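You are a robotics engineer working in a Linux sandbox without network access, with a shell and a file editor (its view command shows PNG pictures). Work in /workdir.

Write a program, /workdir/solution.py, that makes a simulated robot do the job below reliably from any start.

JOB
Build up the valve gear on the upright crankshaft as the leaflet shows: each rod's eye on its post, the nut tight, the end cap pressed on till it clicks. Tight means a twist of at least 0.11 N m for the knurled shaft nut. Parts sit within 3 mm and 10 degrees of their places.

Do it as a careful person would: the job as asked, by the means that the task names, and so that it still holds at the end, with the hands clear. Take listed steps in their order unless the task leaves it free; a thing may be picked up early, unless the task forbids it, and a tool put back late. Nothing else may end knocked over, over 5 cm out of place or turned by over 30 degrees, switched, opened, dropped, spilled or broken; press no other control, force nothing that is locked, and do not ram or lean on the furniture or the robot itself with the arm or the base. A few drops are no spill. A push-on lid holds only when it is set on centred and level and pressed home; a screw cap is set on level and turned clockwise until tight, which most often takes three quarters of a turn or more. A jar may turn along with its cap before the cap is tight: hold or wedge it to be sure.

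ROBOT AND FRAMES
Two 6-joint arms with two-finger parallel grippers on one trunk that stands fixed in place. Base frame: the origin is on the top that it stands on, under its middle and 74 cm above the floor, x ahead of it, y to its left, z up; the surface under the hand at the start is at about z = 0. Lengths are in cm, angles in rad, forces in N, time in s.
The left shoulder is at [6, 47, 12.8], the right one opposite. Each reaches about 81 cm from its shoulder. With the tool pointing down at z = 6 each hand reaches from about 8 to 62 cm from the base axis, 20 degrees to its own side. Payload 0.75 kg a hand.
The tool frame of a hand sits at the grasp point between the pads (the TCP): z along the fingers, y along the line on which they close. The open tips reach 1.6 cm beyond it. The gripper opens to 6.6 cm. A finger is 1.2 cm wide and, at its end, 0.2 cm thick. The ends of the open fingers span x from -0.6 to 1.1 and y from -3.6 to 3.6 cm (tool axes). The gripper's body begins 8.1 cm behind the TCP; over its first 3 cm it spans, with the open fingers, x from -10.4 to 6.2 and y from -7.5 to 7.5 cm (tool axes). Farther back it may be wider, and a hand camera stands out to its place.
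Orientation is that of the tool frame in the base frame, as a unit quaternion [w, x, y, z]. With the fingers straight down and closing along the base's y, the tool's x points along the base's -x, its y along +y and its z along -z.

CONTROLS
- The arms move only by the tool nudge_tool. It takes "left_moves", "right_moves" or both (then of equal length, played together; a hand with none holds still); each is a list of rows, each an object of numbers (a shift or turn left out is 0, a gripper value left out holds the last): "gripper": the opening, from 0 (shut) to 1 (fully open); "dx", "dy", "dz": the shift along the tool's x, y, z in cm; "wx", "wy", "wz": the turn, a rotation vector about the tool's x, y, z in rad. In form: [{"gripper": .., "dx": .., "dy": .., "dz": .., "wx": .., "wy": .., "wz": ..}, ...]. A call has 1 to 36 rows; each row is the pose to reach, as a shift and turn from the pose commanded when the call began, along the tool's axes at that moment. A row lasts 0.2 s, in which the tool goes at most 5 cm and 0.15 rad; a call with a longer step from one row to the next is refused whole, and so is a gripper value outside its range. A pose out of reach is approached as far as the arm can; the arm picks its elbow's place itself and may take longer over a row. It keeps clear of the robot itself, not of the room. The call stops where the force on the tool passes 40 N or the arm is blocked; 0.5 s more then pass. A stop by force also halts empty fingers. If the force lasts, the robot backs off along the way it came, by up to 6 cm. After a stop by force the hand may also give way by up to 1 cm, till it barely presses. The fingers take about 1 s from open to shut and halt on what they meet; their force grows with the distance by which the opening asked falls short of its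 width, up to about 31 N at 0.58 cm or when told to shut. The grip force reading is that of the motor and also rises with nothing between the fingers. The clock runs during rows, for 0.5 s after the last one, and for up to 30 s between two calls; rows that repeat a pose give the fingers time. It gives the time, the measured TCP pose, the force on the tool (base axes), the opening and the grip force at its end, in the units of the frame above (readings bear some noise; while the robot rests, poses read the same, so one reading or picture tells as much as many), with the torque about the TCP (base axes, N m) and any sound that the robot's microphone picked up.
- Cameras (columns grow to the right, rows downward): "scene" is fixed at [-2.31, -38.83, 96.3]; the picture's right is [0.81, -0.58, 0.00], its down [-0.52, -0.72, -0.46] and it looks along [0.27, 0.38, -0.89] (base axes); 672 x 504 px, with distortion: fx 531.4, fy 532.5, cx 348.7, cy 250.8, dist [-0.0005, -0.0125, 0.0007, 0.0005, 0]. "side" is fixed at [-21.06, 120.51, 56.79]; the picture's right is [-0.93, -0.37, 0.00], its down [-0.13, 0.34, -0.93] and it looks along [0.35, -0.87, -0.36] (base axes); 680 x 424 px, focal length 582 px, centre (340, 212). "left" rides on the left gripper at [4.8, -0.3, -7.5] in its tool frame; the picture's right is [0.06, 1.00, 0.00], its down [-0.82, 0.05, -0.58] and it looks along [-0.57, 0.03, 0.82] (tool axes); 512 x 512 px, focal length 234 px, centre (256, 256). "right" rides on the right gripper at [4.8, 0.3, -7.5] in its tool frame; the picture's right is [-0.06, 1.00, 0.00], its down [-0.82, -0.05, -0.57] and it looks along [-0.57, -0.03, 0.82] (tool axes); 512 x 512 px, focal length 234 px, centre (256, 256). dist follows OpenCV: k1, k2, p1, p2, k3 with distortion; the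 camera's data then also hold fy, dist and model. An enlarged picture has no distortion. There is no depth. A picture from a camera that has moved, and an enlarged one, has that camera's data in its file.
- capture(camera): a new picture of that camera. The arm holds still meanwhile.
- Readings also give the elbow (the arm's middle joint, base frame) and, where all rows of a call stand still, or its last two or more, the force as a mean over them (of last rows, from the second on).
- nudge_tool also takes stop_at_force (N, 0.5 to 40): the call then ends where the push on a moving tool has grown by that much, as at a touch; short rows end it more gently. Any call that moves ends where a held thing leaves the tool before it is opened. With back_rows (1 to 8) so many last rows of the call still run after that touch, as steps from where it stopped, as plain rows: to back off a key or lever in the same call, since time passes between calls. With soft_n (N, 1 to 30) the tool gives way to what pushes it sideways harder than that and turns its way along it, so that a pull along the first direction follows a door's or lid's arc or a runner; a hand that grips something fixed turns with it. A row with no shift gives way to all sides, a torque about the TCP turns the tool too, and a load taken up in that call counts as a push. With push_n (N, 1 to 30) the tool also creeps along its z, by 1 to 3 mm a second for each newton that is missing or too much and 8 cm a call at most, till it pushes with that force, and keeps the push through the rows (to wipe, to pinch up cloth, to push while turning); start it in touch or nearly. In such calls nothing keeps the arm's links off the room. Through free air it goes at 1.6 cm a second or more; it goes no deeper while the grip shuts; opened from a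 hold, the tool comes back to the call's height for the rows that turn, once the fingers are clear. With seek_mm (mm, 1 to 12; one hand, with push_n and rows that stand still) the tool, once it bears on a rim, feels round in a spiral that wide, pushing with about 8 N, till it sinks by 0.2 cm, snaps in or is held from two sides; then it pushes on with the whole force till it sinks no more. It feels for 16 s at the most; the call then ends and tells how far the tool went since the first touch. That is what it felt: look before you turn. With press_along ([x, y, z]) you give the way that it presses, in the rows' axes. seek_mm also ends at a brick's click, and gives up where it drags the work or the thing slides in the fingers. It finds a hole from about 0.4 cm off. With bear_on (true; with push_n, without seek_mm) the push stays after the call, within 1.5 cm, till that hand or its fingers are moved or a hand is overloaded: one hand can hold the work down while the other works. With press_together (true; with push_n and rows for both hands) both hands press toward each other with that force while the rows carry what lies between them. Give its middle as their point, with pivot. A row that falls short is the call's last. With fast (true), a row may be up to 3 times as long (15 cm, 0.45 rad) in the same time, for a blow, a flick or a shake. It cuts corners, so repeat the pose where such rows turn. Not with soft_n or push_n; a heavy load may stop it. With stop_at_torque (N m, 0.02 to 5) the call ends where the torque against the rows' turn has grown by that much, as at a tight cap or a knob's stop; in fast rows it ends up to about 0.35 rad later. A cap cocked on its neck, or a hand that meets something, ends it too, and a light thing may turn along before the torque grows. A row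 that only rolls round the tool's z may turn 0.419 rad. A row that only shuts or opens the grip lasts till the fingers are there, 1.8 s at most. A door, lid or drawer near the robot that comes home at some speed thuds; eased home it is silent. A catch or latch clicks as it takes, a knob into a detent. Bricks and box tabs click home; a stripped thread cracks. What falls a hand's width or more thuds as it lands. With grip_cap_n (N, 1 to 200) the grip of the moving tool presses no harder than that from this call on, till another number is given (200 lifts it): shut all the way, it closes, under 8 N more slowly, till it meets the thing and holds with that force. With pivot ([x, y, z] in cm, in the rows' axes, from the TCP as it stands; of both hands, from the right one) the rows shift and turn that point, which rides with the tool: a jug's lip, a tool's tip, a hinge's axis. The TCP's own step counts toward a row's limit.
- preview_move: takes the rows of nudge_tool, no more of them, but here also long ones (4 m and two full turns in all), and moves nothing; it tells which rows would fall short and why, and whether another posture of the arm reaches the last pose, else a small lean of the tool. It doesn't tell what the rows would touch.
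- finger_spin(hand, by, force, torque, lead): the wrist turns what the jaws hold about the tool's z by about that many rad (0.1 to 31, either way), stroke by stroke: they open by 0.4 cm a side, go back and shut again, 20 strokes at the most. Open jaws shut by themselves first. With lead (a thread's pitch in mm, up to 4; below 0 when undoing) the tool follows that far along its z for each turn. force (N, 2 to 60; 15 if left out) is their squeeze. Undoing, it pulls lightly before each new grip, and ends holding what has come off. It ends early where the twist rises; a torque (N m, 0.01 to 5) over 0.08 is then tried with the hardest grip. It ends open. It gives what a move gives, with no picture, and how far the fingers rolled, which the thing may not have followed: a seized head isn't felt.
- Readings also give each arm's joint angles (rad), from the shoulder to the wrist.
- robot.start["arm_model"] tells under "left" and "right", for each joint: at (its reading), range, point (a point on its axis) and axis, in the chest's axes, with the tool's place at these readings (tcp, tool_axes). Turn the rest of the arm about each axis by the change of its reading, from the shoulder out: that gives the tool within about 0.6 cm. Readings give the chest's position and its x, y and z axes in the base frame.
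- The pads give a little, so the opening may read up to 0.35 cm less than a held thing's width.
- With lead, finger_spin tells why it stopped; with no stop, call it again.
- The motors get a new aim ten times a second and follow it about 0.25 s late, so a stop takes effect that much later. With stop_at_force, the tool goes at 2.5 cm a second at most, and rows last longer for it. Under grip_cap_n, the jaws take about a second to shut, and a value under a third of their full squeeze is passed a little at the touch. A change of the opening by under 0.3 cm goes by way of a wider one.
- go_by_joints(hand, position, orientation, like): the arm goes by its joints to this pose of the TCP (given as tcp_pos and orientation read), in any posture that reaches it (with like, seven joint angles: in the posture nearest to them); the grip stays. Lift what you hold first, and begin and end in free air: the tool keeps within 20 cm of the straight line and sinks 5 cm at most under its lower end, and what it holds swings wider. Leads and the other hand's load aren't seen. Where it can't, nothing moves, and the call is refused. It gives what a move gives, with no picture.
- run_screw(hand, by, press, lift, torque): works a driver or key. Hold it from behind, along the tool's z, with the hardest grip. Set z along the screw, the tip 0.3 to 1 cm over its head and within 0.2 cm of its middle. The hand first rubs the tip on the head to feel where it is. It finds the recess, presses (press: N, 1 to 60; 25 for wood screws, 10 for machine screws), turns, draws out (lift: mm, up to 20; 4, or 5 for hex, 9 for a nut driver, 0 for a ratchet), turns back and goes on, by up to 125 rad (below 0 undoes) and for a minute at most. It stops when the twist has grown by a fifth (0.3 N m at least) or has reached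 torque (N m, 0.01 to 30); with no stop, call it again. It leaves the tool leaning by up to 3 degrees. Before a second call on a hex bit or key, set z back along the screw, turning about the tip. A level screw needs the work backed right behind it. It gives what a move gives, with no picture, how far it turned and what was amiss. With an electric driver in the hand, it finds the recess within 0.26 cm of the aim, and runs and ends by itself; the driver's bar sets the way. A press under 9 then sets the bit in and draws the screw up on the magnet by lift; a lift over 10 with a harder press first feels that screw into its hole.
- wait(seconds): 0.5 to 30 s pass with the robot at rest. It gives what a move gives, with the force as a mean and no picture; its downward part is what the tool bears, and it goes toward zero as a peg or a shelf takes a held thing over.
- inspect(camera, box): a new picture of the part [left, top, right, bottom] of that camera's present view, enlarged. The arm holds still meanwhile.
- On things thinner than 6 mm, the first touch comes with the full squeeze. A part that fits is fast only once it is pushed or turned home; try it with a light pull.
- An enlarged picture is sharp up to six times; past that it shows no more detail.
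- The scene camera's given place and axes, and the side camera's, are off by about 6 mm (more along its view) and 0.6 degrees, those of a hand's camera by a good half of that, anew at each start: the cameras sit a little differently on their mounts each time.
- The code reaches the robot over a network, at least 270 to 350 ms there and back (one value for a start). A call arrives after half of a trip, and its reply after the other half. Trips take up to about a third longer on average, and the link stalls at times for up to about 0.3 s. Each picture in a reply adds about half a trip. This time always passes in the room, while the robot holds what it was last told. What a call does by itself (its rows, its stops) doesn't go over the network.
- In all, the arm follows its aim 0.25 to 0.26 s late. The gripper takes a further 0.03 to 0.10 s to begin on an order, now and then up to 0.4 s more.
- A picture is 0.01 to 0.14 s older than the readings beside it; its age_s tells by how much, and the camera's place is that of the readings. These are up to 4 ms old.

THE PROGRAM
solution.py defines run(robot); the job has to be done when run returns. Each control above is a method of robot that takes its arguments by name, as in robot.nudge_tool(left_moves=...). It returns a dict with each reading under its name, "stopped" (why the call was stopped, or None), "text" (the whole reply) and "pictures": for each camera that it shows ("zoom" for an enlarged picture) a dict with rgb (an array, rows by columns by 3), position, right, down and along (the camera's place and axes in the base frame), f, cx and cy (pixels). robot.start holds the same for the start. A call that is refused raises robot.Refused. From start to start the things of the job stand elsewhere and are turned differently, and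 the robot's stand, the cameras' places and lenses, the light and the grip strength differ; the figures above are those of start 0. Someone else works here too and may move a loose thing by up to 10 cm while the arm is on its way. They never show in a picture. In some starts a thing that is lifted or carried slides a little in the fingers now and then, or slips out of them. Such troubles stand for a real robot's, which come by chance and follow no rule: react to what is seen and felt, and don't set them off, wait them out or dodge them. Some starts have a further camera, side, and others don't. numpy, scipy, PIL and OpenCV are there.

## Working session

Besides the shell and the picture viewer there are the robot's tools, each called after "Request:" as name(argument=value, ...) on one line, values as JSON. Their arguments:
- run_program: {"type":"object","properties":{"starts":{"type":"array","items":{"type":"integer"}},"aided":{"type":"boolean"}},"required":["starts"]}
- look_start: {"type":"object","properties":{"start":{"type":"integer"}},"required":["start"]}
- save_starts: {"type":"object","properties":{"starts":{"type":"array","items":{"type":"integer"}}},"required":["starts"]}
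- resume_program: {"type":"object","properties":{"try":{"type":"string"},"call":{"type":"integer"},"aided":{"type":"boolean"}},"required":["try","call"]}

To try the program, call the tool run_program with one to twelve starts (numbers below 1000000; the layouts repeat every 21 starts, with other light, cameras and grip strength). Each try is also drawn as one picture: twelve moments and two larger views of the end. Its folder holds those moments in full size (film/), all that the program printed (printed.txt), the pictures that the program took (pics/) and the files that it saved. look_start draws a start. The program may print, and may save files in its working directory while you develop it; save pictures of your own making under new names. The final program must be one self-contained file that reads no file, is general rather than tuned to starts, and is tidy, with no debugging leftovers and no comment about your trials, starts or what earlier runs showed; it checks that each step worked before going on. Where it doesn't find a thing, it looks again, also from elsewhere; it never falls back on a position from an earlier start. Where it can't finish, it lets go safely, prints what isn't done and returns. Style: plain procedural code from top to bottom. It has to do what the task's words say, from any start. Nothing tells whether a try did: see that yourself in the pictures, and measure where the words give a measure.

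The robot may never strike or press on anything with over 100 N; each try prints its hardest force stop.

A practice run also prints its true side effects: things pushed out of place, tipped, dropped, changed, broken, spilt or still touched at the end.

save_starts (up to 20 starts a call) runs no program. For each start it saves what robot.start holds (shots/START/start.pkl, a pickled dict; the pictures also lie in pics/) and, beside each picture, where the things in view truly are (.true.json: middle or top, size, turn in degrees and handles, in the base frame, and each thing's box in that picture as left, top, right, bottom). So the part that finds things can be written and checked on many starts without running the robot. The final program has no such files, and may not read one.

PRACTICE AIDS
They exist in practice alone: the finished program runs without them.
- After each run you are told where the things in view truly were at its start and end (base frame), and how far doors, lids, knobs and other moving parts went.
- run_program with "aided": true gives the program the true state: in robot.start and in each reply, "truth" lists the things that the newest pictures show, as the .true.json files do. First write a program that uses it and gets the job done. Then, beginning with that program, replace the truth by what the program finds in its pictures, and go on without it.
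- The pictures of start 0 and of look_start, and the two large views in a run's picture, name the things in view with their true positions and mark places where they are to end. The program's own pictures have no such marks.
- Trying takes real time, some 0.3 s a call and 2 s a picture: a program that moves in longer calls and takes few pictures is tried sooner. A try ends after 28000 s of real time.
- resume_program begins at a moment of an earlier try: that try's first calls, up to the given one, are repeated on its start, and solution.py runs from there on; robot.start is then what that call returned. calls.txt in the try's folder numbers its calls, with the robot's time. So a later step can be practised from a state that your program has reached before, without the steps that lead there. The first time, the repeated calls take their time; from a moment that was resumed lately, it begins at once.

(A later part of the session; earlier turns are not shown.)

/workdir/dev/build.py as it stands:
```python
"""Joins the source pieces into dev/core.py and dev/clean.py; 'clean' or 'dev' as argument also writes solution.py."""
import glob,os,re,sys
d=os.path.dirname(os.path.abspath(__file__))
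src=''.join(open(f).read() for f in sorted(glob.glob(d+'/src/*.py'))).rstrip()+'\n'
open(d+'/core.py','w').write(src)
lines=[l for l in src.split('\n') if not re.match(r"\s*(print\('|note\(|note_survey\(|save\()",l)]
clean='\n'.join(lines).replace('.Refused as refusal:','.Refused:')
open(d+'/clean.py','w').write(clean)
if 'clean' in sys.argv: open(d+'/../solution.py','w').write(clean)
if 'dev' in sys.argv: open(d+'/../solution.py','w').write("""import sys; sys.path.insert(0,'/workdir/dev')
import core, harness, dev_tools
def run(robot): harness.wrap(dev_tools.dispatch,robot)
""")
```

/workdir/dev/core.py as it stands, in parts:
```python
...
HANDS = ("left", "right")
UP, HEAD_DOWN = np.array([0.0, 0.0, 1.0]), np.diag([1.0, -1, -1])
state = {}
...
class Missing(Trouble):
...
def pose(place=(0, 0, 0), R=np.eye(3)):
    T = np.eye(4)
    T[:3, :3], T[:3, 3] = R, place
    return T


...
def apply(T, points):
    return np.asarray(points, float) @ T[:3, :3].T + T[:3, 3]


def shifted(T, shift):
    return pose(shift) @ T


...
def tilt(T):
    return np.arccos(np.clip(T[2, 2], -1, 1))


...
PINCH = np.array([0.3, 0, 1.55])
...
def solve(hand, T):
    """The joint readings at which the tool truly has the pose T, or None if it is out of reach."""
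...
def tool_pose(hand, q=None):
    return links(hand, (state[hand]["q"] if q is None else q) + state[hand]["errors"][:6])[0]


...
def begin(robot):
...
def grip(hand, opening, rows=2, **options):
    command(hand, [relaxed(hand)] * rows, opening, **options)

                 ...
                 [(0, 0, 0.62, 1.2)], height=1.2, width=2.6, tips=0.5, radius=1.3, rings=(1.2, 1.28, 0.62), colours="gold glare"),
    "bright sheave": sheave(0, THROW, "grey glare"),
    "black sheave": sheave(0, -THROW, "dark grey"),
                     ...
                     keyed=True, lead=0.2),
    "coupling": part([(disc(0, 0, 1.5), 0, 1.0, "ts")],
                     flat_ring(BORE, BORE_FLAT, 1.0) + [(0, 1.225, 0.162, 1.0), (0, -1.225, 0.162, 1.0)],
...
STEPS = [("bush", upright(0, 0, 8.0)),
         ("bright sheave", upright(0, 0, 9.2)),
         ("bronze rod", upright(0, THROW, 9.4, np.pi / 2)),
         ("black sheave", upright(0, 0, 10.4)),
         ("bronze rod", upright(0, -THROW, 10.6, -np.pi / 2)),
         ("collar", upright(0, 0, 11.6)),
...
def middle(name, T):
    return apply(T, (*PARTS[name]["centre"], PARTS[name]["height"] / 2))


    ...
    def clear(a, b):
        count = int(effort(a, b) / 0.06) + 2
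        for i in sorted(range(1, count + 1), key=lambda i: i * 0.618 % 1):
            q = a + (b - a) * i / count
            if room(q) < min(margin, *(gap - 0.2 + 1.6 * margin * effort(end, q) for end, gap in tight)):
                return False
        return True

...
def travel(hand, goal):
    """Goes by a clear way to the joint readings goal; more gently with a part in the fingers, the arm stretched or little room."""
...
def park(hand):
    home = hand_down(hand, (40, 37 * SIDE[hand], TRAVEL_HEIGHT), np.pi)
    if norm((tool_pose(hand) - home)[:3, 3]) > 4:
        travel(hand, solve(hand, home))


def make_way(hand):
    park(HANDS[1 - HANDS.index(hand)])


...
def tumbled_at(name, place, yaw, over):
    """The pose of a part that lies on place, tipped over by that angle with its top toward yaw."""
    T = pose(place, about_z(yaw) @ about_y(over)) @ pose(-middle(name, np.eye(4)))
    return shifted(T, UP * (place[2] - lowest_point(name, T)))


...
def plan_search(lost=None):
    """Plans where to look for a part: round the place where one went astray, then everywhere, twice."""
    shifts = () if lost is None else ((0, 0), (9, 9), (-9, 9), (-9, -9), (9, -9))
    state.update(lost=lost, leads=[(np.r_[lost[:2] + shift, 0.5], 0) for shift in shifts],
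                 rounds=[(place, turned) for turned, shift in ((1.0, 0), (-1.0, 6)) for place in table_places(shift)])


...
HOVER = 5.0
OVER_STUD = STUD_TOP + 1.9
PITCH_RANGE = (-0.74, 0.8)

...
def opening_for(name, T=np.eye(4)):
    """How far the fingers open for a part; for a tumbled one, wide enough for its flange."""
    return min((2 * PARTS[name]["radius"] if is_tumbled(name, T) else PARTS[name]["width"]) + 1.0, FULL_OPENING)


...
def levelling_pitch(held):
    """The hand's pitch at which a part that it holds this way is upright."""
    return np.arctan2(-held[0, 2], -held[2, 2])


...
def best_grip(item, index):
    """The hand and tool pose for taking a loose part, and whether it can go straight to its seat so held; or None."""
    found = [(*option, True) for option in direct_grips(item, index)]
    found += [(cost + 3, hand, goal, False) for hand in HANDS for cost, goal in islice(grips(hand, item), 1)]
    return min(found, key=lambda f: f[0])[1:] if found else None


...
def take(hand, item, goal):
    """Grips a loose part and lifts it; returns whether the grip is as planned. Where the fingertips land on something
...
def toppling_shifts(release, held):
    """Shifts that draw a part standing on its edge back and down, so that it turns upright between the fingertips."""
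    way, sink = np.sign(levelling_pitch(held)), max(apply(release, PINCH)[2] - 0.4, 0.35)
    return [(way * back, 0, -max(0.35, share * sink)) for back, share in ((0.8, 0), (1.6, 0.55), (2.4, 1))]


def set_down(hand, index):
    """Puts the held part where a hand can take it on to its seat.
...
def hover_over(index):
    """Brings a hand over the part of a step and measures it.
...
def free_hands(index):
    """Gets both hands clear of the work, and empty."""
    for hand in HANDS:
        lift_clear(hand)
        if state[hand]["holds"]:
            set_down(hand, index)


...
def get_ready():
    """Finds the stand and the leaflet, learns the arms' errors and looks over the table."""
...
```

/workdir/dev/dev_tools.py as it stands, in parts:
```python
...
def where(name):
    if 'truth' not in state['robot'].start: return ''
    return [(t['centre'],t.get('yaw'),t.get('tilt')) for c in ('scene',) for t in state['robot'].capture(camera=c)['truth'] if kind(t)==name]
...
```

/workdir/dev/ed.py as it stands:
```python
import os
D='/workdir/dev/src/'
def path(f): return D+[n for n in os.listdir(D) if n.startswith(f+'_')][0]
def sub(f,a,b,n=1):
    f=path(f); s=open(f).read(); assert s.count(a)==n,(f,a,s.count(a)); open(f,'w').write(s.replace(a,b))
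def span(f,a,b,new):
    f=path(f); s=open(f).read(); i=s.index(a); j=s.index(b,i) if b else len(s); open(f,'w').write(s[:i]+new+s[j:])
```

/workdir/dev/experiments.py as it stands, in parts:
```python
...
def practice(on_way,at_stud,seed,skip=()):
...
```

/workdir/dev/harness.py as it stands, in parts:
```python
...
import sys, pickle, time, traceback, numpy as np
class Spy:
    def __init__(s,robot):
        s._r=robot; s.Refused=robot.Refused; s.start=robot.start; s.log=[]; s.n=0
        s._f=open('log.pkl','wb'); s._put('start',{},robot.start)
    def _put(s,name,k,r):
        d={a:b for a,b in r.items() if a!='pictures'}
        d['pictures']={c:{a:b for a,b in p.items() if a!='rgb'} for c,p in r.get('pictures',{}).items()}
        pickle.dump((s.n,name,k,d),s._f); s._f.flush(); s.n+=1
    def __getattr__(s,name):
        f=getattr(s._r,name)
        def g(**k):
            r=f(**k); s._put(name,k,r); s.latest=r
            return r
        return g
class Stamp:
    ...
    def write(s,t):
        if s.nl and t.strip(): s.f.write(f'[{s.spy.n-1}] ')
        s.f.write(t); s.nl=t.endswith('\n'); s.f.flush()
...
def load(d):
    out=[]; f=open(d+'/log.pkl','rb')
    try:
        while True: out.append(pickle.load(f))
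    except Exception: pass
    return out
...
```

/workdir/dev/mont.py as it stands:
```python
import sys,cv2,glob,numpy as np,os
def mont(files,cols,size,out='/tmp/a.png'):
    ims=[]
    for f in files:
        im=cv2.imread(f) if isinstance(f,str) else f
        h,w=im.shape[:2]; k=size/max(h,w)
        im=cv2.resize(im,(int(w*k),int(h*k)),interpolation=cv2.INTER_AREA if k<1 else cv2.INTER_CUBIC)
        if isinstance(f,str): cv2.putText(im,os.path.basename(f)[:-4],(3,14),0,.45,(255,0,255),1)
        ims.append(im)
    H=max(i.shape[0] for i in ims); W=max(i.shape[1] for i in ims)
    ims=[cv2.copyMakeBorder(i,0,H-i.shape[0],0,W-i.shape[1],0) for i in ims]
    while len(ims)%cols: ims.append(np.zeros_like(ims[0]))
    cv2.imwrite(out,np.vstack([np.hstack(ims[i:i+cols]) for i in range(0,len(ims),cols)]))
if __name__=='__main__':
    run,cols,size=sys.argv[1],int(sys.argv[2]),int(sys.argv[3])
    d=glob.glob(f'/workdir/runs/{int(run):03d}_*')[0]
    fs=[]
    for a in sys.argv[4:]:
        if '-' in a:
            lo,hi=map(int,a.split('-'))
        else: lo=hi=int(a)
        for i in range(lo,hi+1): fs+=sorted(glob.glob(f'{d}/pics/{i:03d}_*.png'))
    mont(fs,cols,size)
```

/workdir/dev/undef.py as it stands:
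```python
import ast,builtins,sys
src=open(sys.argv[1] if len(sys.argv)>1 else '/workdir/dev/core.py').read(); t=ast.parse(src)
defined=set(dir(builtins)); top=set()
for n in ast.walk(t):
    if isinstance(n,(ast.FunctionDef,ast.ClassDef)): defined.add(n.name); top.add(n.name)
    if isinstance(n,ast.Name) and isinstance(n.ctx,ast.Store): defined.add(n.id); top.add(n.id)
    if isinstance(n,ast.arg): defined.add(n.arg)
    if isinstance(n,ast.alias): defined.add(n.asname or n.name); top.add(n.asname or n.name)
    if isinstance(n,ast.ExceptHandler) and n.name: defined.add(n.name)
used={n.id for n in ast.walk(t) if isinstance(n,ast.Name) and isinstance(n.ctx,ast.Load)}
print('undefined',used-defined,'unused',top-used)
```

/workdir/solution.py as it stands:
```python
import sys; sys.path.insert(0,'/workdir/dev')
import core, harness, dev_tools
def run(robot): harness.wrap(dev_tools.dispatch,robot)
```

```bash
cd /workdir; python3 - <<'E'
s=open('dev/experiments.py').read()
s=s[:s.index('PLAN=')]+'''def flips(names):
    def run(robot):
        begin(robot); get_ready()
        for name in names:
            index=[n for n,_ in STEPS].index(name); plan_search()
            try:
                item,hand,goal,direct=hover_over(index)
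                item['pose']=item['pose']@pose(2*middle(name,np.eye(4))*[0,1,1],HEAD_DOWN)
                hand,goal,_=best_grip(item,index); make_way(hand); grip(hand,6.6); travel(hand,solve(hand,shifted(goal,UP*HOVER)))
                take(hand,item,goal); set_down(hand,index)
            except (Trouble,robot.Refused) as e: print('TROUBLE',e); state['mishap']=True; free_hands(index)
            state['mishap']=True; print('UPSET',name,core.where(name))
            for k in range(3):
                try:
                    item,hand,goal,direct=hover_over(index)
                    print('FLIP',k,name,'%.2f'%tilt(item['pose']),core.where(name))
                    if tilt(item['pose'])==0: break
                    take(hand,item,goal); set_down(hand,index)
                except (Trouble,robot.Refused) as e: print('TROUBLE',e); free_hands(index)
            for it in state['loose']: it['stray']=False
        for h in HANDS: park(h)
    return run
PLAN={**{n:practice(0.6,0,n) for n in range(200,300)},**{n:practice(0,0.55,n) for n in range(300,400)},
 400:flips(['bright sheave','nut']),401:flips(['collar','black sheave']),402:flips(['coupling','brass sheave']),403:flips(['cap','bush'])}
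'''
open('dev/experiments.py','w').write(s)
s=open('dev/harness.py').read()
s=s.replace("            r=f(**k); s._put","            if s.n>s.limit: raise SystemExit('call limit')\n            r=f(**k); s._put").replace("class Spy:\n","class Spy:\n    limit=950\n")
open('dev/harness.py','w').write(s)
E
python3 dev/undef.py; cat > /tmp/s3.py <<'E'
import sys; sys.path.insert(0,'/workdir/dev')
from dv import *
import harness, core, dev_tools, time
core.where=lambda n:''
run='/workdir/runs/022_start216'
d,_=pickle.load(open(run+'/state_step0.pkl','rb')); state.clear(); state.update(d)
state['reply']={'left_ft_force':[0,0,0],'right_ft_force':[0,0,0],'left_grasp_force':0,'right_grasp_force':0}
def follow(hand,path,*a,**k): state[hand]['q']=path[-1]; print('   at',tool_pose(hand)[:3,3],'pinch z %.2f'%apply(tool_pose(hand),PINCH)[2],k)
core.follow=follow; core.swing=lambda h,q:follow(h,[q]); core.grip=lambda *a,**k:0; core.look_at_held=lambda *a:True; core.home_in=lambda *a:0
for name in ('bright sheave','collar','coupling','nut','cap','bush'):
    index=[n for n,_ in STEPS].index(name)
    T=tumbled_at(name,np.array([20,-15,0.]),0.3,np.pi); item=dict(name=name,pose=T,sure=True,score=1)
    hand,goal,_=best_grip(item,index); state[hand].update(holds=name,held=inv(goal)@T,opening=opening_for(name,T),width=3); state[hand]['q']=solve(hand,shifted(goal,UP*HOVER))
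    t0=time.time(); print(name,hand,'%.2f'%levelling_pitch(state[hand]['held']),state[hand]['held'][:3,3]); set_down(hand,index); print('%.1f s'%(time.time()-t0))
E
python3 /tmp/s3.py
```

```text
undefined {'note', 'save', 'note_survey'} unused {'_', 'run'}
bright sheave right 2.44 [ 0.585 -0.155  1.327]
   at [20.038 -8.509 16.424] pinch z 14.99 {}
   at [12.585 -3.013  7.736] pinch z 6.44 {}
   at [12.585 -3.013  3.936] pinch z 2.64 {'free': False}
   at [12.585 -3.013  2.386] pinch z 1.09 {'free': False}
set down bright sheave 2.44 1.64 [12.585 -3.013  2.736] [-0.   -0.   -0.35] False
   at [12.985 -3.706  2.386] pinch z 1.09 {'free': False, 'grip_cap_n': 4}
drawn [-0.  0. -0.] [0, 0, 0] 3 0 
   at [13.385 -4.398  2.164] pinch z 0.87 {'free': False, 'grip_cap_n': 4}
drawn [ 0.  0. -0.] [0, 0, 0] 3 0 
   at [13.785 -5.091  1.695] pinch z 0.40 {'free': False, 'grip_cap_n': 4}
drawn [-0. -0. -0.] [0, 0, 0] 3 0 
   at [13.785 -5.091  6.695] pinch z 5.40 {}
0.9 s
collar right 2.44 [0.303 0.    1.09 ]
   at [ 28.24  -13.704  23.251] pinch z 21.74 {}
   at [12.56  -2.97   7.961] pinch z 6.67 {}
   at [12.56  -2.97   4.161] pinch z 2.87 {'free': False}
   at [12.56  -2.97   2.611] pinch z 1.32 {'free': False}
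set down collar 2.44 1.64 [12.56  -2.97   2.961] [-0.   -0.   -0.35] False
   at [12.96  -3.662  2.611] pinch z 1.32 {'free': False, 'grip_cap_n': 4}
drawn [-0.  0. -0.] [0, 0, 0] 3 0 
   at [13.36  -4.355  2.265] pinch z 0.97 {'free': False, 'grip_cap_n': 4}
drawn [ 0. -0. -0.] [0, 0, 0] 3 0 
   at [13.76  -5.048  1.695] pinch z 0.40 {'free': False, 'grip_cap_n': 4}
drawn [ 0. -0.  0.] [0, 0, 0] 3 0 
   at [13.76  -5.048  6.695] pinch z 5.40 {}
1.2 s
coupling right 2.44 [ 0.335 -0.     1.052]
   at [16.305 -9.187 12.401] pinch z 10.89 {}
   at [12.51  -2.883  7.54 ] pinch z 6.24 {}
   at [12.51  -2.883  3.74 ] pinch z 2.44 {'free': False}
   at [12.51  -2.883  2.19 ] pinch z 0.89 {'free': False}
set down coupling 2.44 1.64 [12.51  -2.883  2.54 ] [-0.   -0.   -0.35] False
   at [12.91  -3.576  2.19 ] pinch z 0.89 {'free': False, 'grip_cap_n': 4}
drawn [-0. -0. -0.] [0, 0, 0] 3 0 
   at [13.31  -4.269  2.075] pinch z 0.78 {'free': False, 'grip_cap_n': 4}
drawn [ 0. -0.  0.] [0, 0, 0] 3 0 
   at [13.71  -4.962  1.695] pinch z 0.40 {'free': False, 'grip_cap_n': 4}
drawn [-0. -0. -0.] [0, 0, 0] 3 0 
   at [13.71  -4.962  6.695] pinch z 5.40 {}
0.8 s
nut right 2.44 [ 0.464 -0.     0.899]
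   at [ 18.79  -14.528  13.097] pinch z 11.65 {}
   at [12.46  -0.797  7.163] pinch z 5.87 {}
   at [12.46  -0.797  3.363] pinch z 2.07 {'free': False}
   at [12.46  -0.797  1.813] pinch z 0.52 {'free': False}
set down nut 2.44 1.64 [12.46  -0.797  2.163] [-0.    0.   -0.35] False
   at [12.86  -1.49   1.813] pinch z 0.52 {'free': False, 'grip_cap_n': 4}
drawn [ 0. -0. -0.] [0, 0, 0] 3 0 
   at [13.26  -2.182  1.813] pinch z 0.52 {'free': False, 'grip_cap_n': 4}
drawn [ 0. -0.  0.] [0, 0, 0] 3 0 
   at [13.66  -2.875  1.695] pinch z 0.40 {'free': False, 'grip_cap_n': 4}
drawn [0. 0. 0.] [0, 0, 0] 3 0 
   at [13.66  -2.875  6.695] pinch z 5.40 {}
0.8 s
cap right 2.44 [ 0.506 -0.     0.849]Traceback (most recent call last):
  File "/tmp/s3.py", line 14, in <module>
    t0=time.time(); print(name,hand,'%.2f'%levelling_pitch(state[hand]['held']),state[hand]['held'][:3,3]); set_down(hand,index); print('%.1f s'%(time.time()-t0))
                                                                                                            ~~~~~~~~^^^^^^^^^^^^
  File "/workdir/dev/core.py", line 1680, in set_down
    raise Trouble("there is no free place for the %s" % name)
core.Trouble: there is no free place for the cap
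```

```bash
cd /workdir; python3 - <<'E'
import sys; sys.path.insert(0,'dev')
from ed import *
sub('h','''max(apply(release, PINCH)[2] - 0.4, 0.35)
    return [(way * back, 0, -max(0.35, share * sink)) for back, share in ((0.8, 0), (1.6, 0.55), (2.4, 1))]''','''apply(release, PINCH)[2] - 0.4
    return [(way * back, 0, -min(depth, sink)) for back, depth in ((0.8, 0.35), (1.6, 0.7), (2.4, 1.4))]''')
sub('h','PITCH_RANGE = (-0.74, 0.8)','PITCH_RANGE = (-0.71, 0.8)')
E
python3 dev/build.py dev; python3 /tmp/s3.py | tail -26
```

```text
   at [12.527 -0.913  6.821] pinch z 5.53 {}
   at [12.527 -0.913  3.021] pinch z 1.73 {'free': False}
   at [12.527 -0.913  1.471] pinch z 0.18 {'free': False}
set down cap 2.44 1.64 [12.527 -0.913  1.821] [ 0.    0.   -0.35] False
   at [12.927 -1.606  1.695] pinch z 0.40 {'free': False, 'grip_cap_n': 4}
drawn [ 0. -0. -0.] [0, 0, 0] 3 0 
   at [13.327 -2.299  1.695] pinch z 0.40 {'free': False, 'grip_cap_n': 4}
drawn [ 0.  0. -0.] [0, 0, 0] 3 0 
   at [13.727 -2.992  1.695] pinch z 0.40 {'free': False, 'grip_cap_n': 4}
drawn [-0.  0.  0.] [0, 0, 0] 3 0 
   at [13.727 -2.992  6.695] pinch z 5.40 {}
0.8 s
bush right 2.44 [ 0.464 -0.     0.899]
   at [ 20.773 -11.489  20.248] pinch z 18.81 {}
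   at [12.46  -2.797  7.34 ] pinch z 6.05 {}
   at [12.46  -2.797  3.54 ] pinch z 2.25 {'free': False}
   at [12.46  -2.797  1.99 ] pinch z 0.70 {'free': False}
set down bush 2.44 1.64 [12.46  -2.797  2.34 ] [-0.    0.   -0.35] False
   at [12.86 -3.49  1.99] pinch z 0.70 {'free': False, 'grip_cap_n': 4}
drawn [0. 0. 0.] [0, 0, 0] 3 0 
   at [13.26  -4.182  1.695] pinch z 0.40 {'free': False, 'grip_cap_n': 4}
drawn [-0. -0. -0.] [0, 0, 0] 3 0 
   at [13.66  -4.875  1.695] pinch z 0.40 {'free': False, 'grip_cap_n': 4}
drawn [ 0. -0. -0.] [0, 0, 0] 3 0 
   at [13.66  -4.875  6.695] pinch z 5.40 {}
1.0 s
```

Request:
run_program(starts=[400,401,402,403], aided=true)

```text
start 400: the program ran to its end; ended at 522 s after 218 calls; force stops 0; side effects: none; picture: runs/023_start400/film.png
truly, at the start (base frame, cm): bronze bearing bush middle [53.9, 15.4, 0.6], turned 16.0 degrees; bright eccentric sheave middle [15.1, 24.7, 0.6], turned -87.0 degrees; bronze strap rod middle [31.7, 21.6, 0.9], turned -25.0 degrees; black eccentric sheave middle [47.8, 9.7, 0.6], turned -19.0 degrees; bronze strap rod middle [35.0, 33.7, 0.9], turned -90.0 degrees; flanged steel collar middle [14.6, -33.2, 0.6], turned -149.0 degrees; brass pump sheave middle [28.7, -11.7, 1.0], turned 71.0 degrees; green pump rod middle [42.0, 34.4, 0.9], turned -90.0 degrees; flanged steel collar middle [44.4, 2.3, 0.6], turned -114.0 degrees; solid flywheel middle [42.1, -39.5, 0.7], turned -123.0 degrees; black drive coupling middle [43.6, -12.4, 0.9], turned -72.0 degrees; knurled shaft nut middle [18.6, -2.5, 0.6], turned -101.0 degrees; domed end cap middle [48.5, -15.8, 0.8], turned -169.0 degrees; crankshaft stand middle [30.5, 4.5, 9.8], turned -90.0 degrees; shallow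 grey tray middle [35.0, -21.5, 0.7], turned -90.0 degrees; shallow red tray middle [35.0, 30.5, 0.7], turned -90.0 degrees
truly, at the end (base frame, cm): bronze bearing bush middle [53.9, 15.4, 0.6], turned 16.0 degrees; bright eccentric sheave middle [13.0, 2.3, 0.6], turned -63.0 degrees; bronze strap rod middle [31.7, 21.6, 0.9], turned -25.0 degrees; black eccentric sheave middle [47.8, 9.7, 0.6], turned -19.0 degrees; bronze strap rod middle [35.0, 33.7, 0.9], turned -90.0 degrees; flanged steel collar middle [14.6, -33.2, 0.6], turned -149.0 degrees; brass pump sheave middle [28.7, -11.7, 1.0], turned 71.0 degrees; green pump rod middle [42.0, 34.4, 0.9], turned -90.0 degrees; flanged steel collar middle [44.4, 2.3, 0.6], turned -114.0 degrees; solid flywheel middle [42.1, -39.5, 0.7], turned -123.0 degrees; black drive coupling middle [43.6, -12.4, 0.9], turned -72.0 degrees; knurled shaft nut middle [17.4, -1.6, 0.6], turned 48.0 degrees; domed end cap middle [48.5, -15.8, 0.8], turned -169.0 degrees; shallow red tray middle [35.0, 30.5, 0.7], turned -90.0 degrees; yellow duster middle [56.2, 37.4, 1.9], its own corners [[65.4, 43.7, 1.5], [64.7, 33.0, 0.3], [45.4, 31.5, 0.5], [60.3, 47.4, 1.5]], 30% lying open; blue sock middle [40.0, 51.9, 0.3], its own corners (two of the hem, then the upper outer ends) [[21.9, 56.3, 0.6], [39.4, 43.5, 0.2], [59.4, 53.4, 0.3], [55.7, 60.0, 0.6]], the middle of its top edge [37.2, 53.1, 0.2], 100% lying open
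wall 770 cpu 171

start 401: the program ran to its end; ended at 472 s after 216 calls; force stops 0; side effects: none; picture: runs/023_start401/film.png
truly, at the start (base frame, cm): bronze bearing bush middle [19.1, 12.9, 0.6], turned 67.0 degrees; bright eccentric sheave middle [42.9, 0.3, 0.6], turned -156.0 degrees; bronze strap rod middle [43.2, 14.7, 0.5], turned -83.0 degrees; black eccentric sheave middle [26.8, 27.0, 1.0], turned 142.0 degrees; bronze strap rod middle [29.7, 37.8, 0.9], turned 23.0 degrees; flanged steel collar middle [28.9, -16.8, 1.0], turned -149.0 degrees; brass pump sheave middle [34.9, -23.8, 1.0], turned 117.0 degrees; green pump rod middle [42.1, 37.6, 0.9], turned -90.0 degrees; flanged steel collar middle [43.9, -24.7, 1.0], turned -69.0 degrees; solid flywheel middle [18.7, 3.8, 0.7], turned -98.0 degrees; black drive coupling middle [36.7, -35.1, 0.5], turned -62.0 degrees; knurled shaft nut middle [11.6, -8.5, 0.6], turned -97.0 degrees; domed end cap middle [17.2, -4.5, 0.8], turned -74.0 degrees; crankshaft stand middle [30.5, 9.5, 9.8], turned -90.0 degrees; shallow grey tray middle [35.0, -16.5, 0.7], turned -90.0 degrees; shallow red tray middle [35.0, 33.8, 0.7], turned -90.0 degrees
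truly, at the end (base frame, cm): bronze bearing bush middle [19.1, 12.9, 0.6], turned 67.0 degrees; bright eccentric sheave middle [42.9, 0.3, 0.6], turned -156.0 degrees; bronze strap rod middle [43.2, 14.7, 0.5], turned -83.0 degrees; black eccentric sheave middle [7.9, 11.7, 0.6], turned 94.0 degrees; bronze strap rod middle [29.7, 37.8, 0.9], turned 23.0 degrees; flanged steel collar middle [28.9, -16.8, 1.0], turned -149.0 degrees; brass pump sheave middle [34.9, -23.8, 1.0], turned 117.0 degrees; green pump rod middle [42.1, 37.6, 0.9], turned -90.0 degrees; flanged steel collar middle [18.2, -13.1, 0.6], turned 82.0 degrees; solid flywheel middle [18.7, 3.8, 0.7], turned -98.0 degrees; black drive coupling middle [36.7, -35.1, 0.5], turned -62.0 degrees; knurled shaft nut middle [11.6, -8.5, 0.6], turned -97.0 degrees; domed end cap middle [17.2, -4.5, 0.8], turned -74.0 degrees; shallow red tray middle [35.0, 33.8, 0.7], turned -90.0 degrees; yellow duster middle [56.1, 42.4, 1.9], its own corners [[65.4, 48.7, 1.5], [64.6, 38.0, 0.3], [45.4, 36.5, 0.6], [60.3, 52.5, 1.5]], 31% lying open; blue sock middle [40.0, 57.0, 0.3], its own corners (two of the hem, then the upper outer ends) [[21.9, 61.3, 0.6], [39.3, 48.5, 0.2], [59.4, 58.4, 0.3], [55.6, 65.0, 0.6]], the middle of its top edge [37.2, 58.1, 0.2], 100% lying open
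wall 662 cpu 100

start 402: the program ran to its end; ended at 534 s after 243 calls; force stops 0; side effects: none; picture: runs/023_start402/film.png
truly, at the start (base frame, cm): bronze bearing bush middle [48.0, 16.0, 0.6], turned 158.0 degrees; bright eccentric sheave middle [26.3, 40.9, 1.0], turned -152.0 degrees; bronze strap rod middle [18.5, 27.5, 0.5], turned 172.0 degrees; black eccentric sheave middle [45.8, 7.6, 0.6], turned -36.0 degrees; bronze strap rod middle [35.0, 38.7, 0.9], turned -90.0 degrees; flanged steel collar middle [18.5, 1.1, 0.6], turned -107.0 degrees; brass pump sheave middle [30.0, -30.3, 0.6], turned 105.0 degrees; green pump rod middle [42.0, 39.4, 0.9], turned -90.0 degrees; flanged steel collar middle [46.7, 0.7, 0.6], turned 103.0 degrees; solid flywheel middle [14.8, -19.9, 0.7], turned 0.0 degrees; black drive coupling middle [48.2, -17.1, 0.5], turned -174.0 degrees; knurled shaft nut middle [25.0, -23.6, 1.0], turned 57.0 degrees; domed end cap middle [25.8, -7.0, 1.2], turned -90.0 degrees; shallow grey tray middle [35.0, -16.5, 0.7], turned -90.0 degrees; crankshaft stand middle [30.5, 9.5, 9.8], turned -90.0 degrees; valve gear leaflet middle [61.0, -9.5, 13.3], turned -90.0 degrees
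truly, at the end (base frame, cm): bronze bearing bush middle [48.0, 16.0, 0.6], turned 158.0 degrees; bright eccentric sheave middle [26.3, 40.9, 1.0], turned -152.0 degrees; bronze strap rod middle [18.5, 27.5, 0.5], turned 172.0 degrees; black eccentric sheave middle [45.8, 7.6, 0.6], turned -36.0 degrees; bronze strap rod middle [35.0, 38.7, 0.9], turned -90.0 degrees; flanged steel collar middle [18.5, 1.1, 0.6], turned -107.0 degrees; brass pump sheave middle [11.2, -2.3, 0.6], turned 117.0 degrees; green pump rod middle [42.0, 39.4, 0.9], turned -90.0 degrees; flanged steel collar middle [46.7, 0.7, 0.6], turned 103.0 degrees; solid flywheel middle [14.8, -19.9, 0.7], turned 0.0 degrees; black drive coupling middle [17.1, -5.8, 0.5], turned -79.0 degrees; knurled shaft nut middle [25.0, -23.6, 1.0], turned 57.0 degrees; domed end cap middle [25.8, -7.0, 1.2], turned -90.0 degrees; shallow red tray middle [35.0, 35.5, 0.7], turned -90.0 degrees; yellow duster middle [56.2, 42.5, 1.9], its own corners [[65.4, 48.7, 1.5], [64.6, 38.0, 0.3], [45.4, 36.5, 0.6], [60.3, 52.5, 1.5]], 30% lying open; blue sock middle [40.0, 57.0, 0.3], its own corners (two of the hem, then the upper outer ends) [[21.9, 61.3, 0.6], [39.3, 48.5, 0.2], [59.4, 58.4, 0.3], [55.6, 65.0, 0.6]], the middle of its top edge [37.2, 58.1, 0.2], 100% lying open
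wall 752 cpu 94

start 403: the program ran to its end; ended at 388 s after 154 calls; force stops 0; side effects: gear tip is still touched; picture: runs/023_start403/film.png
truly, at the start (base frame, cm): bronze bearing bush middle [20.4, 33.0, 0.6], turned -95.0 degrees; bright eccentric sheave middle [18.9, 14.9, 0.6], turned -32.0 degrees; bronze strap rod middle [28.0, 28.7, 0.9], turned -90.0 degrees; black eccentric sheave middle [48.4, 15.9, 0.6], turned 18.0 degrees; bronze strap rod middle [35.0, 28.7, 0.9], turned -90.0 degrees; flanged steel collar middle [31.7, -20.0, 1.0], turned -63.0 degrees; brass pump sheave middle [20.1, -17.6, 0.6], turned -63.0 degrees; green pump rod middle [42.0, 29.4, 0.9], turned -90.0 degrees; flanged steel collar middle [31.9, -28.4, 1.0], turned 26.0 degrees; solid flywheel middle [20.5, -29.6, 0.7], turned 119.0 degrees; black drive coupling middle [43.9, -5.7, 0.5], turned -120.0 degrees; knurled shaft nut middle [42.6, -11.3, 0.6], turned 68.0 degrees; domed end cap middle [13.3, -14.4, 0.8], turned -123.0 degrees; crankshaft stand middle [30.5, -0.5, 9.8], turned -90.0 degrees; shallow grey tray middle [35.1, -26.5, 0.7], turned -90.0 degrees; shallow red tray middle [35.0, 25.5, 0.7], turned -90.0 degrees
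truly, at the end (base frame, cm): bronze bearing bush middle [20.4, 33.0, 0.6], turned -95.0 degrees; bright eccentric sheave middle [18.9, 14.9, 0.6], turned -32.0 degrees; bronze strap rod middle [28.0, 28.7, 0.9], turned -90.0 degrees; black eccentric sheave middle [48.4, 15.9, 0.6], turned 18.0 degrees; bronze strap rod middle [35.0, 28.7, 0.9], turned -90.0 degrees; flanged steel collar middle [31.7, -20.0, 1.0], turned -63.0 degrees; brass pump sheave middle [20.1, -17.6, 0.6], turned -63.0 degrees; green pump rod middle [42.0, 29.4, 0.9], turned -90.0 degrees; flanged steel collar middle [31.9, -28.4, 1.0], turned 26.0 degrees; solid flywheel middle [20.5, -29.6, 0.7], turned 119.0 degrees; black drive coupling middle [43.9, -5.7, 0.5], turned -120.0 degrees; knurled shaft nut middle [42.6, -11.3, 0.6], turned 68.0 degrees; domed end cap middle [18.5, 2.1, 5.6], turned 58.0 degrees; crankshaft stand middle [30.5, -0.5, 9.8], turned -90.0 degrees; shallow grey tray middle [35.1, -26.5, 0.7], turned -90.0 degrees; shallow red tray middle [35.0, 25.5, 0.7], turned -90.0 degrees
CRASH          ~~~~~~~~~~^^^^^^^
  File "/workdir/dev/core.py", line 1982, in free_hands
    set_down(hand, index)
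    ~~~~~~~~^^^^^^^^^^^^^
  File "/workdir/dev/core.py", line 1680, in set_down
    raise Trouble("there is no free place for the %s" % name)
core.Trouble: there is no free place for the cap
wall 523 cpu 83
```

```bash
cd /workdir; for s in 400 401 402 403; do echo == $s; grep -E "UPSET|FLIP|set down|drawn|TROUBLE|width|GONE|UNREACH|at grasp" runs/023_start$s/out.txt | cut -c1-170 | sed -E 's/\(\[28.9, -16.8[^)]*\),? ?//'; done
```

```text
== 400
[81] GONE bright sheave [ 25.84  -11.21    1.677] 0.15564734
[109] at grasp [ 0.095 -0.056 -0.092] True
[110] width 2.67 33.1
[115] set down bright sheave 2.39 1.59 [12.586  1.015  2.76 ] [ 0.172 -0.241  0.101] False
[117] drawn [-0.075  0.053  0.02 ] [2.3, -5.8, -3.3] 2.75 5.8 [([12.1, 0.9, 1.5], 112.0, 108)]
[119] drawn [-0.181 -0.074  0.037] [0.9, -7.0, -0.5] 2.75 5.7 [([12.4, 1.5, 1.4], 91.0, 131)]
[121] drawn [-0.28  -0.227  0.125] [1.0, -4.2, -0.2] 2.75 5.5 [([12.7, 2.0, 1.2], 87.0, 144)]
[124] UPSET bright sheave [([13.0, 2.4, 0.6], 82.0, 180)]
[134] FLIP 0 bright sheave 3.13 [([13.0, 2.4, 0.6], 82.0, 180)]
[138] at grasp [-0.039  0.011  0.121] True
[139] width 3.4 33.0
[146] set down bright sheave 2.43 1.63 [12.58   1.016  2.736] [ 0.251 -0.082 -0.013] False
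[148] drawn [-0.109 -0.005  0.345] [2.5, -8.1, -3.6] 3.48 6.2 [([11.9, 0.6, 1.8], -32.0, 86)]
[150] drawn [-0.102 -0.112  0.45 ] [-0.8, -1.7, 4.3] 3.45 5.1 [([12.4, 1.2, 1.8], -46.0, 62)]
[152] drawn [-0.035 -0.032  0.304] [-0.6, 0.8, 2.1] 3.45 5.8 [([12.9, 2.1, 1.5], -56.0, 37)]
[161] FLIP 1 bright sheave 0.00 [([13.0, 2.3, 0.6], -63.0, 0)]
[172] at grasp [ 0.03   0.058 -0.102] True
[173] width 2.15 33.1
[178] set down nut 2.44 1.64 [12.46  -4.797  2.163] [ 0.215 -0.021 -0.049] False
[180] drawn [-0.1    0.229  0.259] [-0.2, 5.2, 1.6] 2.23 6.1 [([11.7, -4.5, 1.1], -149.0, 90)]
[182] drawn [-0.041  0.165  0.39 ] [0.9, 7.1, -3.0] 2.23 6.1 [([12.2, -5.3, 1.1], -150.0, 90)]
[184] drawn [-0.248  0.359  0.364] [1.0, 6.9, 0.6] 2.23 6.5 [([12.4, -5.8, 1.1], -150.0, 92)]
[187] UPSET nut [([12.6, -5.6, 1.1], -149.0, 90)]
[193] FLIP 0 nut 1.58 [([12.6, -5.6, 1.1], -149.0, 90)]
[198] at grasp [0.016 0.07  0.118] True
[199] width 2.12 33.1
[204] set down nut 0.88 0.09 [18.333 -2.568  1.829] [ 0.166  0.104 -0.054] False
[215] FLIP 1 nut 0.00 [([17.4, -1.6, 0.6], 48.0, 0)]
== 401
[73] at grasp [0.049 0.039 0.034] True
[74] width 2.08 33.0
[79] set down collar 2.44 1.64 [10.56   1.03   2.961] [-0.02   0.016 -0.084] False
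[81] drawn [-0.149  0.155  0.154] [1.7, 7.2, -1.9] 2.16 6.2 [([10.4, 1.4, 2.0], -153.0, 94)]
[83] drawn [-0.149  0.229  0.137] [0.6, 5.8, -3.0] 2.16 5.5 [([10.8, 0.8, 1.7], -167.0, 112)]
[85] drawn [-0.15   0.182  0.156] [-2.2, -1.3, 4.4] 2.16 6.1 [([11.2, 0.1, 1.3], -177.0, 130)]
[88] UPSET collar [([11.5, -0.4, 0.6], 171.0, 180)]
[98] FLIP 0 collar 3.13 [([11.5, -0.4, 0.6], 171.0, 180)]
[102] at grasp [ 0.017 -0.044 -0.06 ] True
[103] width 3.85 33.2
[105] TROUBLE the left arm was stopped: stopped in row 1 (left hand): the held thing left the tool; the commanded pose is now the measured one
[122] FLIP 1 collar 3.13 [([11.6, -0.1, 0.6], 174.0, 180)]
[130] at grasp [0.097 0.068 0.129] True
[131] width 3.87 33.0
[136] set down collar 2.46 1.66 [ 16.97  -12.558   2.96 ] [ 0.044  0.185 -0.103] False
[138] drawn [ 0.269  0.163 -0.032] [-1.1, -1.8, 3.3] 3.95 3.1 [([16.6, -12.1, 2.0], 70.0, 64)]
[140] drawn [ 0.046 -0.057  0.017] [0.4, 1.4, 2.6] 3.95 2.7 [([17.1, -12.7, 1.8], 75.0, 48)]
[142] drawn [0.172 0.064 0.052] [-3.5, -3.4, 1.3] 3.95 3.2 [([18.0, -13.0, 1.4], 80.0, 29)]
[150] FLIP 2 collar 0.00 [([18.2, -13.1, 0.6], 82.0, 0)]
[161] at grasp [-0.075 -0.051 -0.043] True
[162] width 2.68 33.6
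[167] set down black sheave 2.44 1.64 [10.987 10.585  2.736] [-0.02  -0.3    0.137] False
[169] drawn [ 0.067 -0.151  0.006] [1.0, -0.7, 3.1] 2.76 5.8 [([11.6, 10.4, 1.5], 18.0, 111)]
[171] drawn [ 0.144 -0.051  0.143] [1.6, -1.4, 3.4] 2.76 5.8 [([10.9, 10.9, 1.4], 1.0, 133)]
[173] drawn [ 0.187 -0.065  0.194] [1.2, -0.8, 4.0] 2.76 5.1 [([10.4, 11.3, 1.2], -4.0, 146)]
[176] UPSET black sheave [([10.1, 11.2, 0.6], 17.0, 180)]
[182] GONE bright sheave [ 9.827 11.321  1.019] 0.6165073927863977
[190] FLIP 0 black sheave 3.13 [([4.0, 17.7, 0.6], 12.0, 180)]
[193] at grasp [ 0.066 -0.084 -0.019] True
[194] width 3.38 33.0
[199] set down black sheave 2.44 1.64 [ 8.984 10.579  2.736] [ 0.15  -0.194  0.015] False
[201] drawn [ 0.095 -0.054  0.112] [0.8, -2.4, 2.5] 3.46 5.4 [([9.6, 10.5, 1.8], 69.0, 76)]
[203] drawn [0.037 0.058 0.12 ] [-0.6, -0.8, 2.5] 3.46 5.3 [([8.7, 11.1, 1.7], 83.0, 50)]
[205] drawn [0.19  0.124 0.173] [-0.5, -0.8, 3.3] 3.46 4.8 [([8.1, 11.6, 1.5], 88.0, 36)]
[214] FLIP 1 black sheave 0.00 [([7.9, 11.7, 0.6], 94.0, 0)]
== 402
[70] at grasp [-0.101 -0.053 -0.158] True
[71] width 2.88 32.5
[76] set down coupling 2.69 1.89 [12.495 -2.857  2.616] [-0.025  0.104 -0.057] False
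[78] drawn [-0.097  0.016  0.283] [2.4, 6.0, -4.2] 2.95 5.4 [([12.4, -2.6, 1.6], 149.0, 74)]
[80] drawn [-0.23   0.267  0.372] [-0.6, -0.3, 5.0] 2.96 6.3 [([12.6, -3.1, 1.5], -148.0, 90)]
[82] drawn [-0.143  0.258  0.383] [0.7, 5.2, 1.3] 2.96 5.6 [([13.1, -3.7, 1.5], -105.0, 98)]
[85] UPSET coupling [([13.3, -3.3, 1.5], 31.0, 90)]
[94] FLIP 0 coupling 1.58 [([13.3, -3.3, 1.5], 31.0, 90)]
[98] at grasp [ 0.015 -0.04   0.032] True
[99] width 2.89 33.8
[104] set down coupling 1.17 0.37 [12.36   4.732  1.994] [ 0.022 -0.065 -0.108] False
[117] FLIP 1 coupling 3.12 [([12.1, 4.1, 0.5], 54.0, 180)]
[121] at grasp [-0.007  0.081 -0.081] True
[122] width 2.88 33.0
[129] set down coupling 2.46 1.66 [10.495  0.857  2.545] [-0.06  -0.065 -0.15 ] False
[131] drawn [-0.113 -0.071  0.202] [2.0, -7.1, -5.3] 2.95 5.8 [([10.3, 0.8, 1.5], -31.0, 93)]
[133] drawn [-0.291 -0.32   0.417] [0.6, -5.0, 3.3] 2.96 6.1 [([10.5, 1.2, 1.5], -30.0, 85)]
[135] drawn [-0.199 -0.351  0.517] [1.8, -6.9, -1.2] 2.95 5.6 [([11.0, 1.9, 1.5], -30.0, 84)]
[150] FLIP 2 coupling 1.57 [([10.9, 1.8, 1.5], -31.0, 90)]
[153] at grasp [-0.018 -0.049  0.043] True
[154] width 2.87 33.1
[159] set down coupling 1.57 0.78 [14.648 -6.     2.178] [ 0.007 -0.051 -0.109] False
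[161] drawn [-0.184 -0.082  0.169] [-7.6, 13.7, 2.0] 2.94 6.1 [([14.7, -6.0, 1.4], -82.0, 41)]
[163] drawn [-0.262 -0.122  0.223] [-6.7, 14.5, 2.3] 2.94 5.1 [([15.4, -6.0, 1.3], -81.0, 36)]
[165] drawn [-0.19  -0.101  0.174] [-7.1, 14.6, 1.6] 2.94 5.4 [([16.2, -6.0, 1.3], -81.0, 34)]
[188] at grasp [ 0.058 -0.029 -0.019] True
[189] width 2.66 33.2
[194] set down brass sheave 2.44 1.64 [12.585 -5.013  2.736] [ 0.073  0.165 -0.098] False
[196] drawn [-0.098  0.107  0.073] [1.8, 6.8, -4.5] 2.75 5.7 [([12.3, -4.5, 1.6], 72.0, 101)]
[198] drawn [-0.122  0.085  0.092] [1.8, 5.1, 0.3] 2.76 2.9 [([12.8, -5.2, 1.4], 104.0, 123)]
[200] drawn [-0.464  0.478  0.392] [-0.6, 5.2, 6.1] 2.76 3.1 [([12.8, -5.5, 1.4], 106.0, 127)]
[203] UPSET brass sheave [([13.2, -6.0, 0.6], 169.0, 180)]
[215] FLIP 0 brass sheave 3.11 [([13.2, -6.0, 0.6], 169.0, 180)]
[220] at grasp [-0.047  0.002 -0.054] True
[221] width 3.4 32.9
[226] set down brass sheave 2.42 1.62 [10.594 -1.008  2.736] [0.083 0.115 0.004] False
[228] drawn [-0.228  0.034  0.223] [1.5, 8.4, -2.9] 3.47 5.5 [([10.2, -0.6, 1.8], 106.0, 86)]
[230] drawn [-0.21   0.095  0.183] [-0.5, 1.0, 4.1] 3.47 5.6 [([10.7, -1.3, 1.8], 115.0, 57)]
[232] drawn [-0.193  0.042  0.003] [0.1, 1.4, 2.4] 3.46 5.4 [([11.2, -2.2, 1.5], 116.0, 34)]
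[241] FLIP 1 brass sheave 0.00 [([11.2, -2.3, 0.6], 117.0, 0)]
== 403
[67] at grasp [ 0.053  0.015 -0.084] True
[68] width 1.44 27.1
[73] set down cap 2.39 1.59 [14.529 -0.916  1.827] [-0.023  0.143  0.048] False
[75] drawn [-0.048 -0.114  0.046] [2.4, 5.8, -5.3] 1.55 5.8 [([14.6, -0.5, 0.8], -179.0, 98)]
[77] drawn [-0.095  0.015  0.116] [4.0, 6.2, -4.9] 1.55 5.4 [([14.9, -1.1, 0.9], -179.0, 98)]
[79] drawn [-0.045  0.094  0.129] [3.2, 6.0, -4.8] 1.55 5.1 [([15.4, -1.7, 0.9], -178.0, 98)]
[82] UPSET cap [([15.1, -1.7, 0.8], -152.0, 90)]
[101] FLIP 0 cap 1.45 [([15.1, -1.7, 0.8], -152.0, 90)]
[104] at grasp [-0.028  0.01   0.033] True
[105] width 1.52 26.8
[110] set down cap 1.20 0.42 [12.679  0.337  1.639] [ 0.247 -0.022 -0.045] False
[130] FLIP 1 cap 1.40 [([12.0, -0.1, 0.8], -155.0, 90)]
[133] at grasp [ 0.088  0.022 -0.132] True
[134] width 1.52 27.2
[139] set down cap 1.29 0.49 [17.481  1.274  1.804] [ 0.008 -0.058 -0.174] False
[148] FLIP 2 cap 1.61 [([18.4, 2.2, 0.8], 58.0, 90)]
[151] at grasp [0.087 0.043 0.019] True
[152] width 1.52 26.2
[153] TROUBLE there is no free place for the cap
    except (Trouble,robot.Refused) as e: print('TROUBLE',e); free_hands(index)
```

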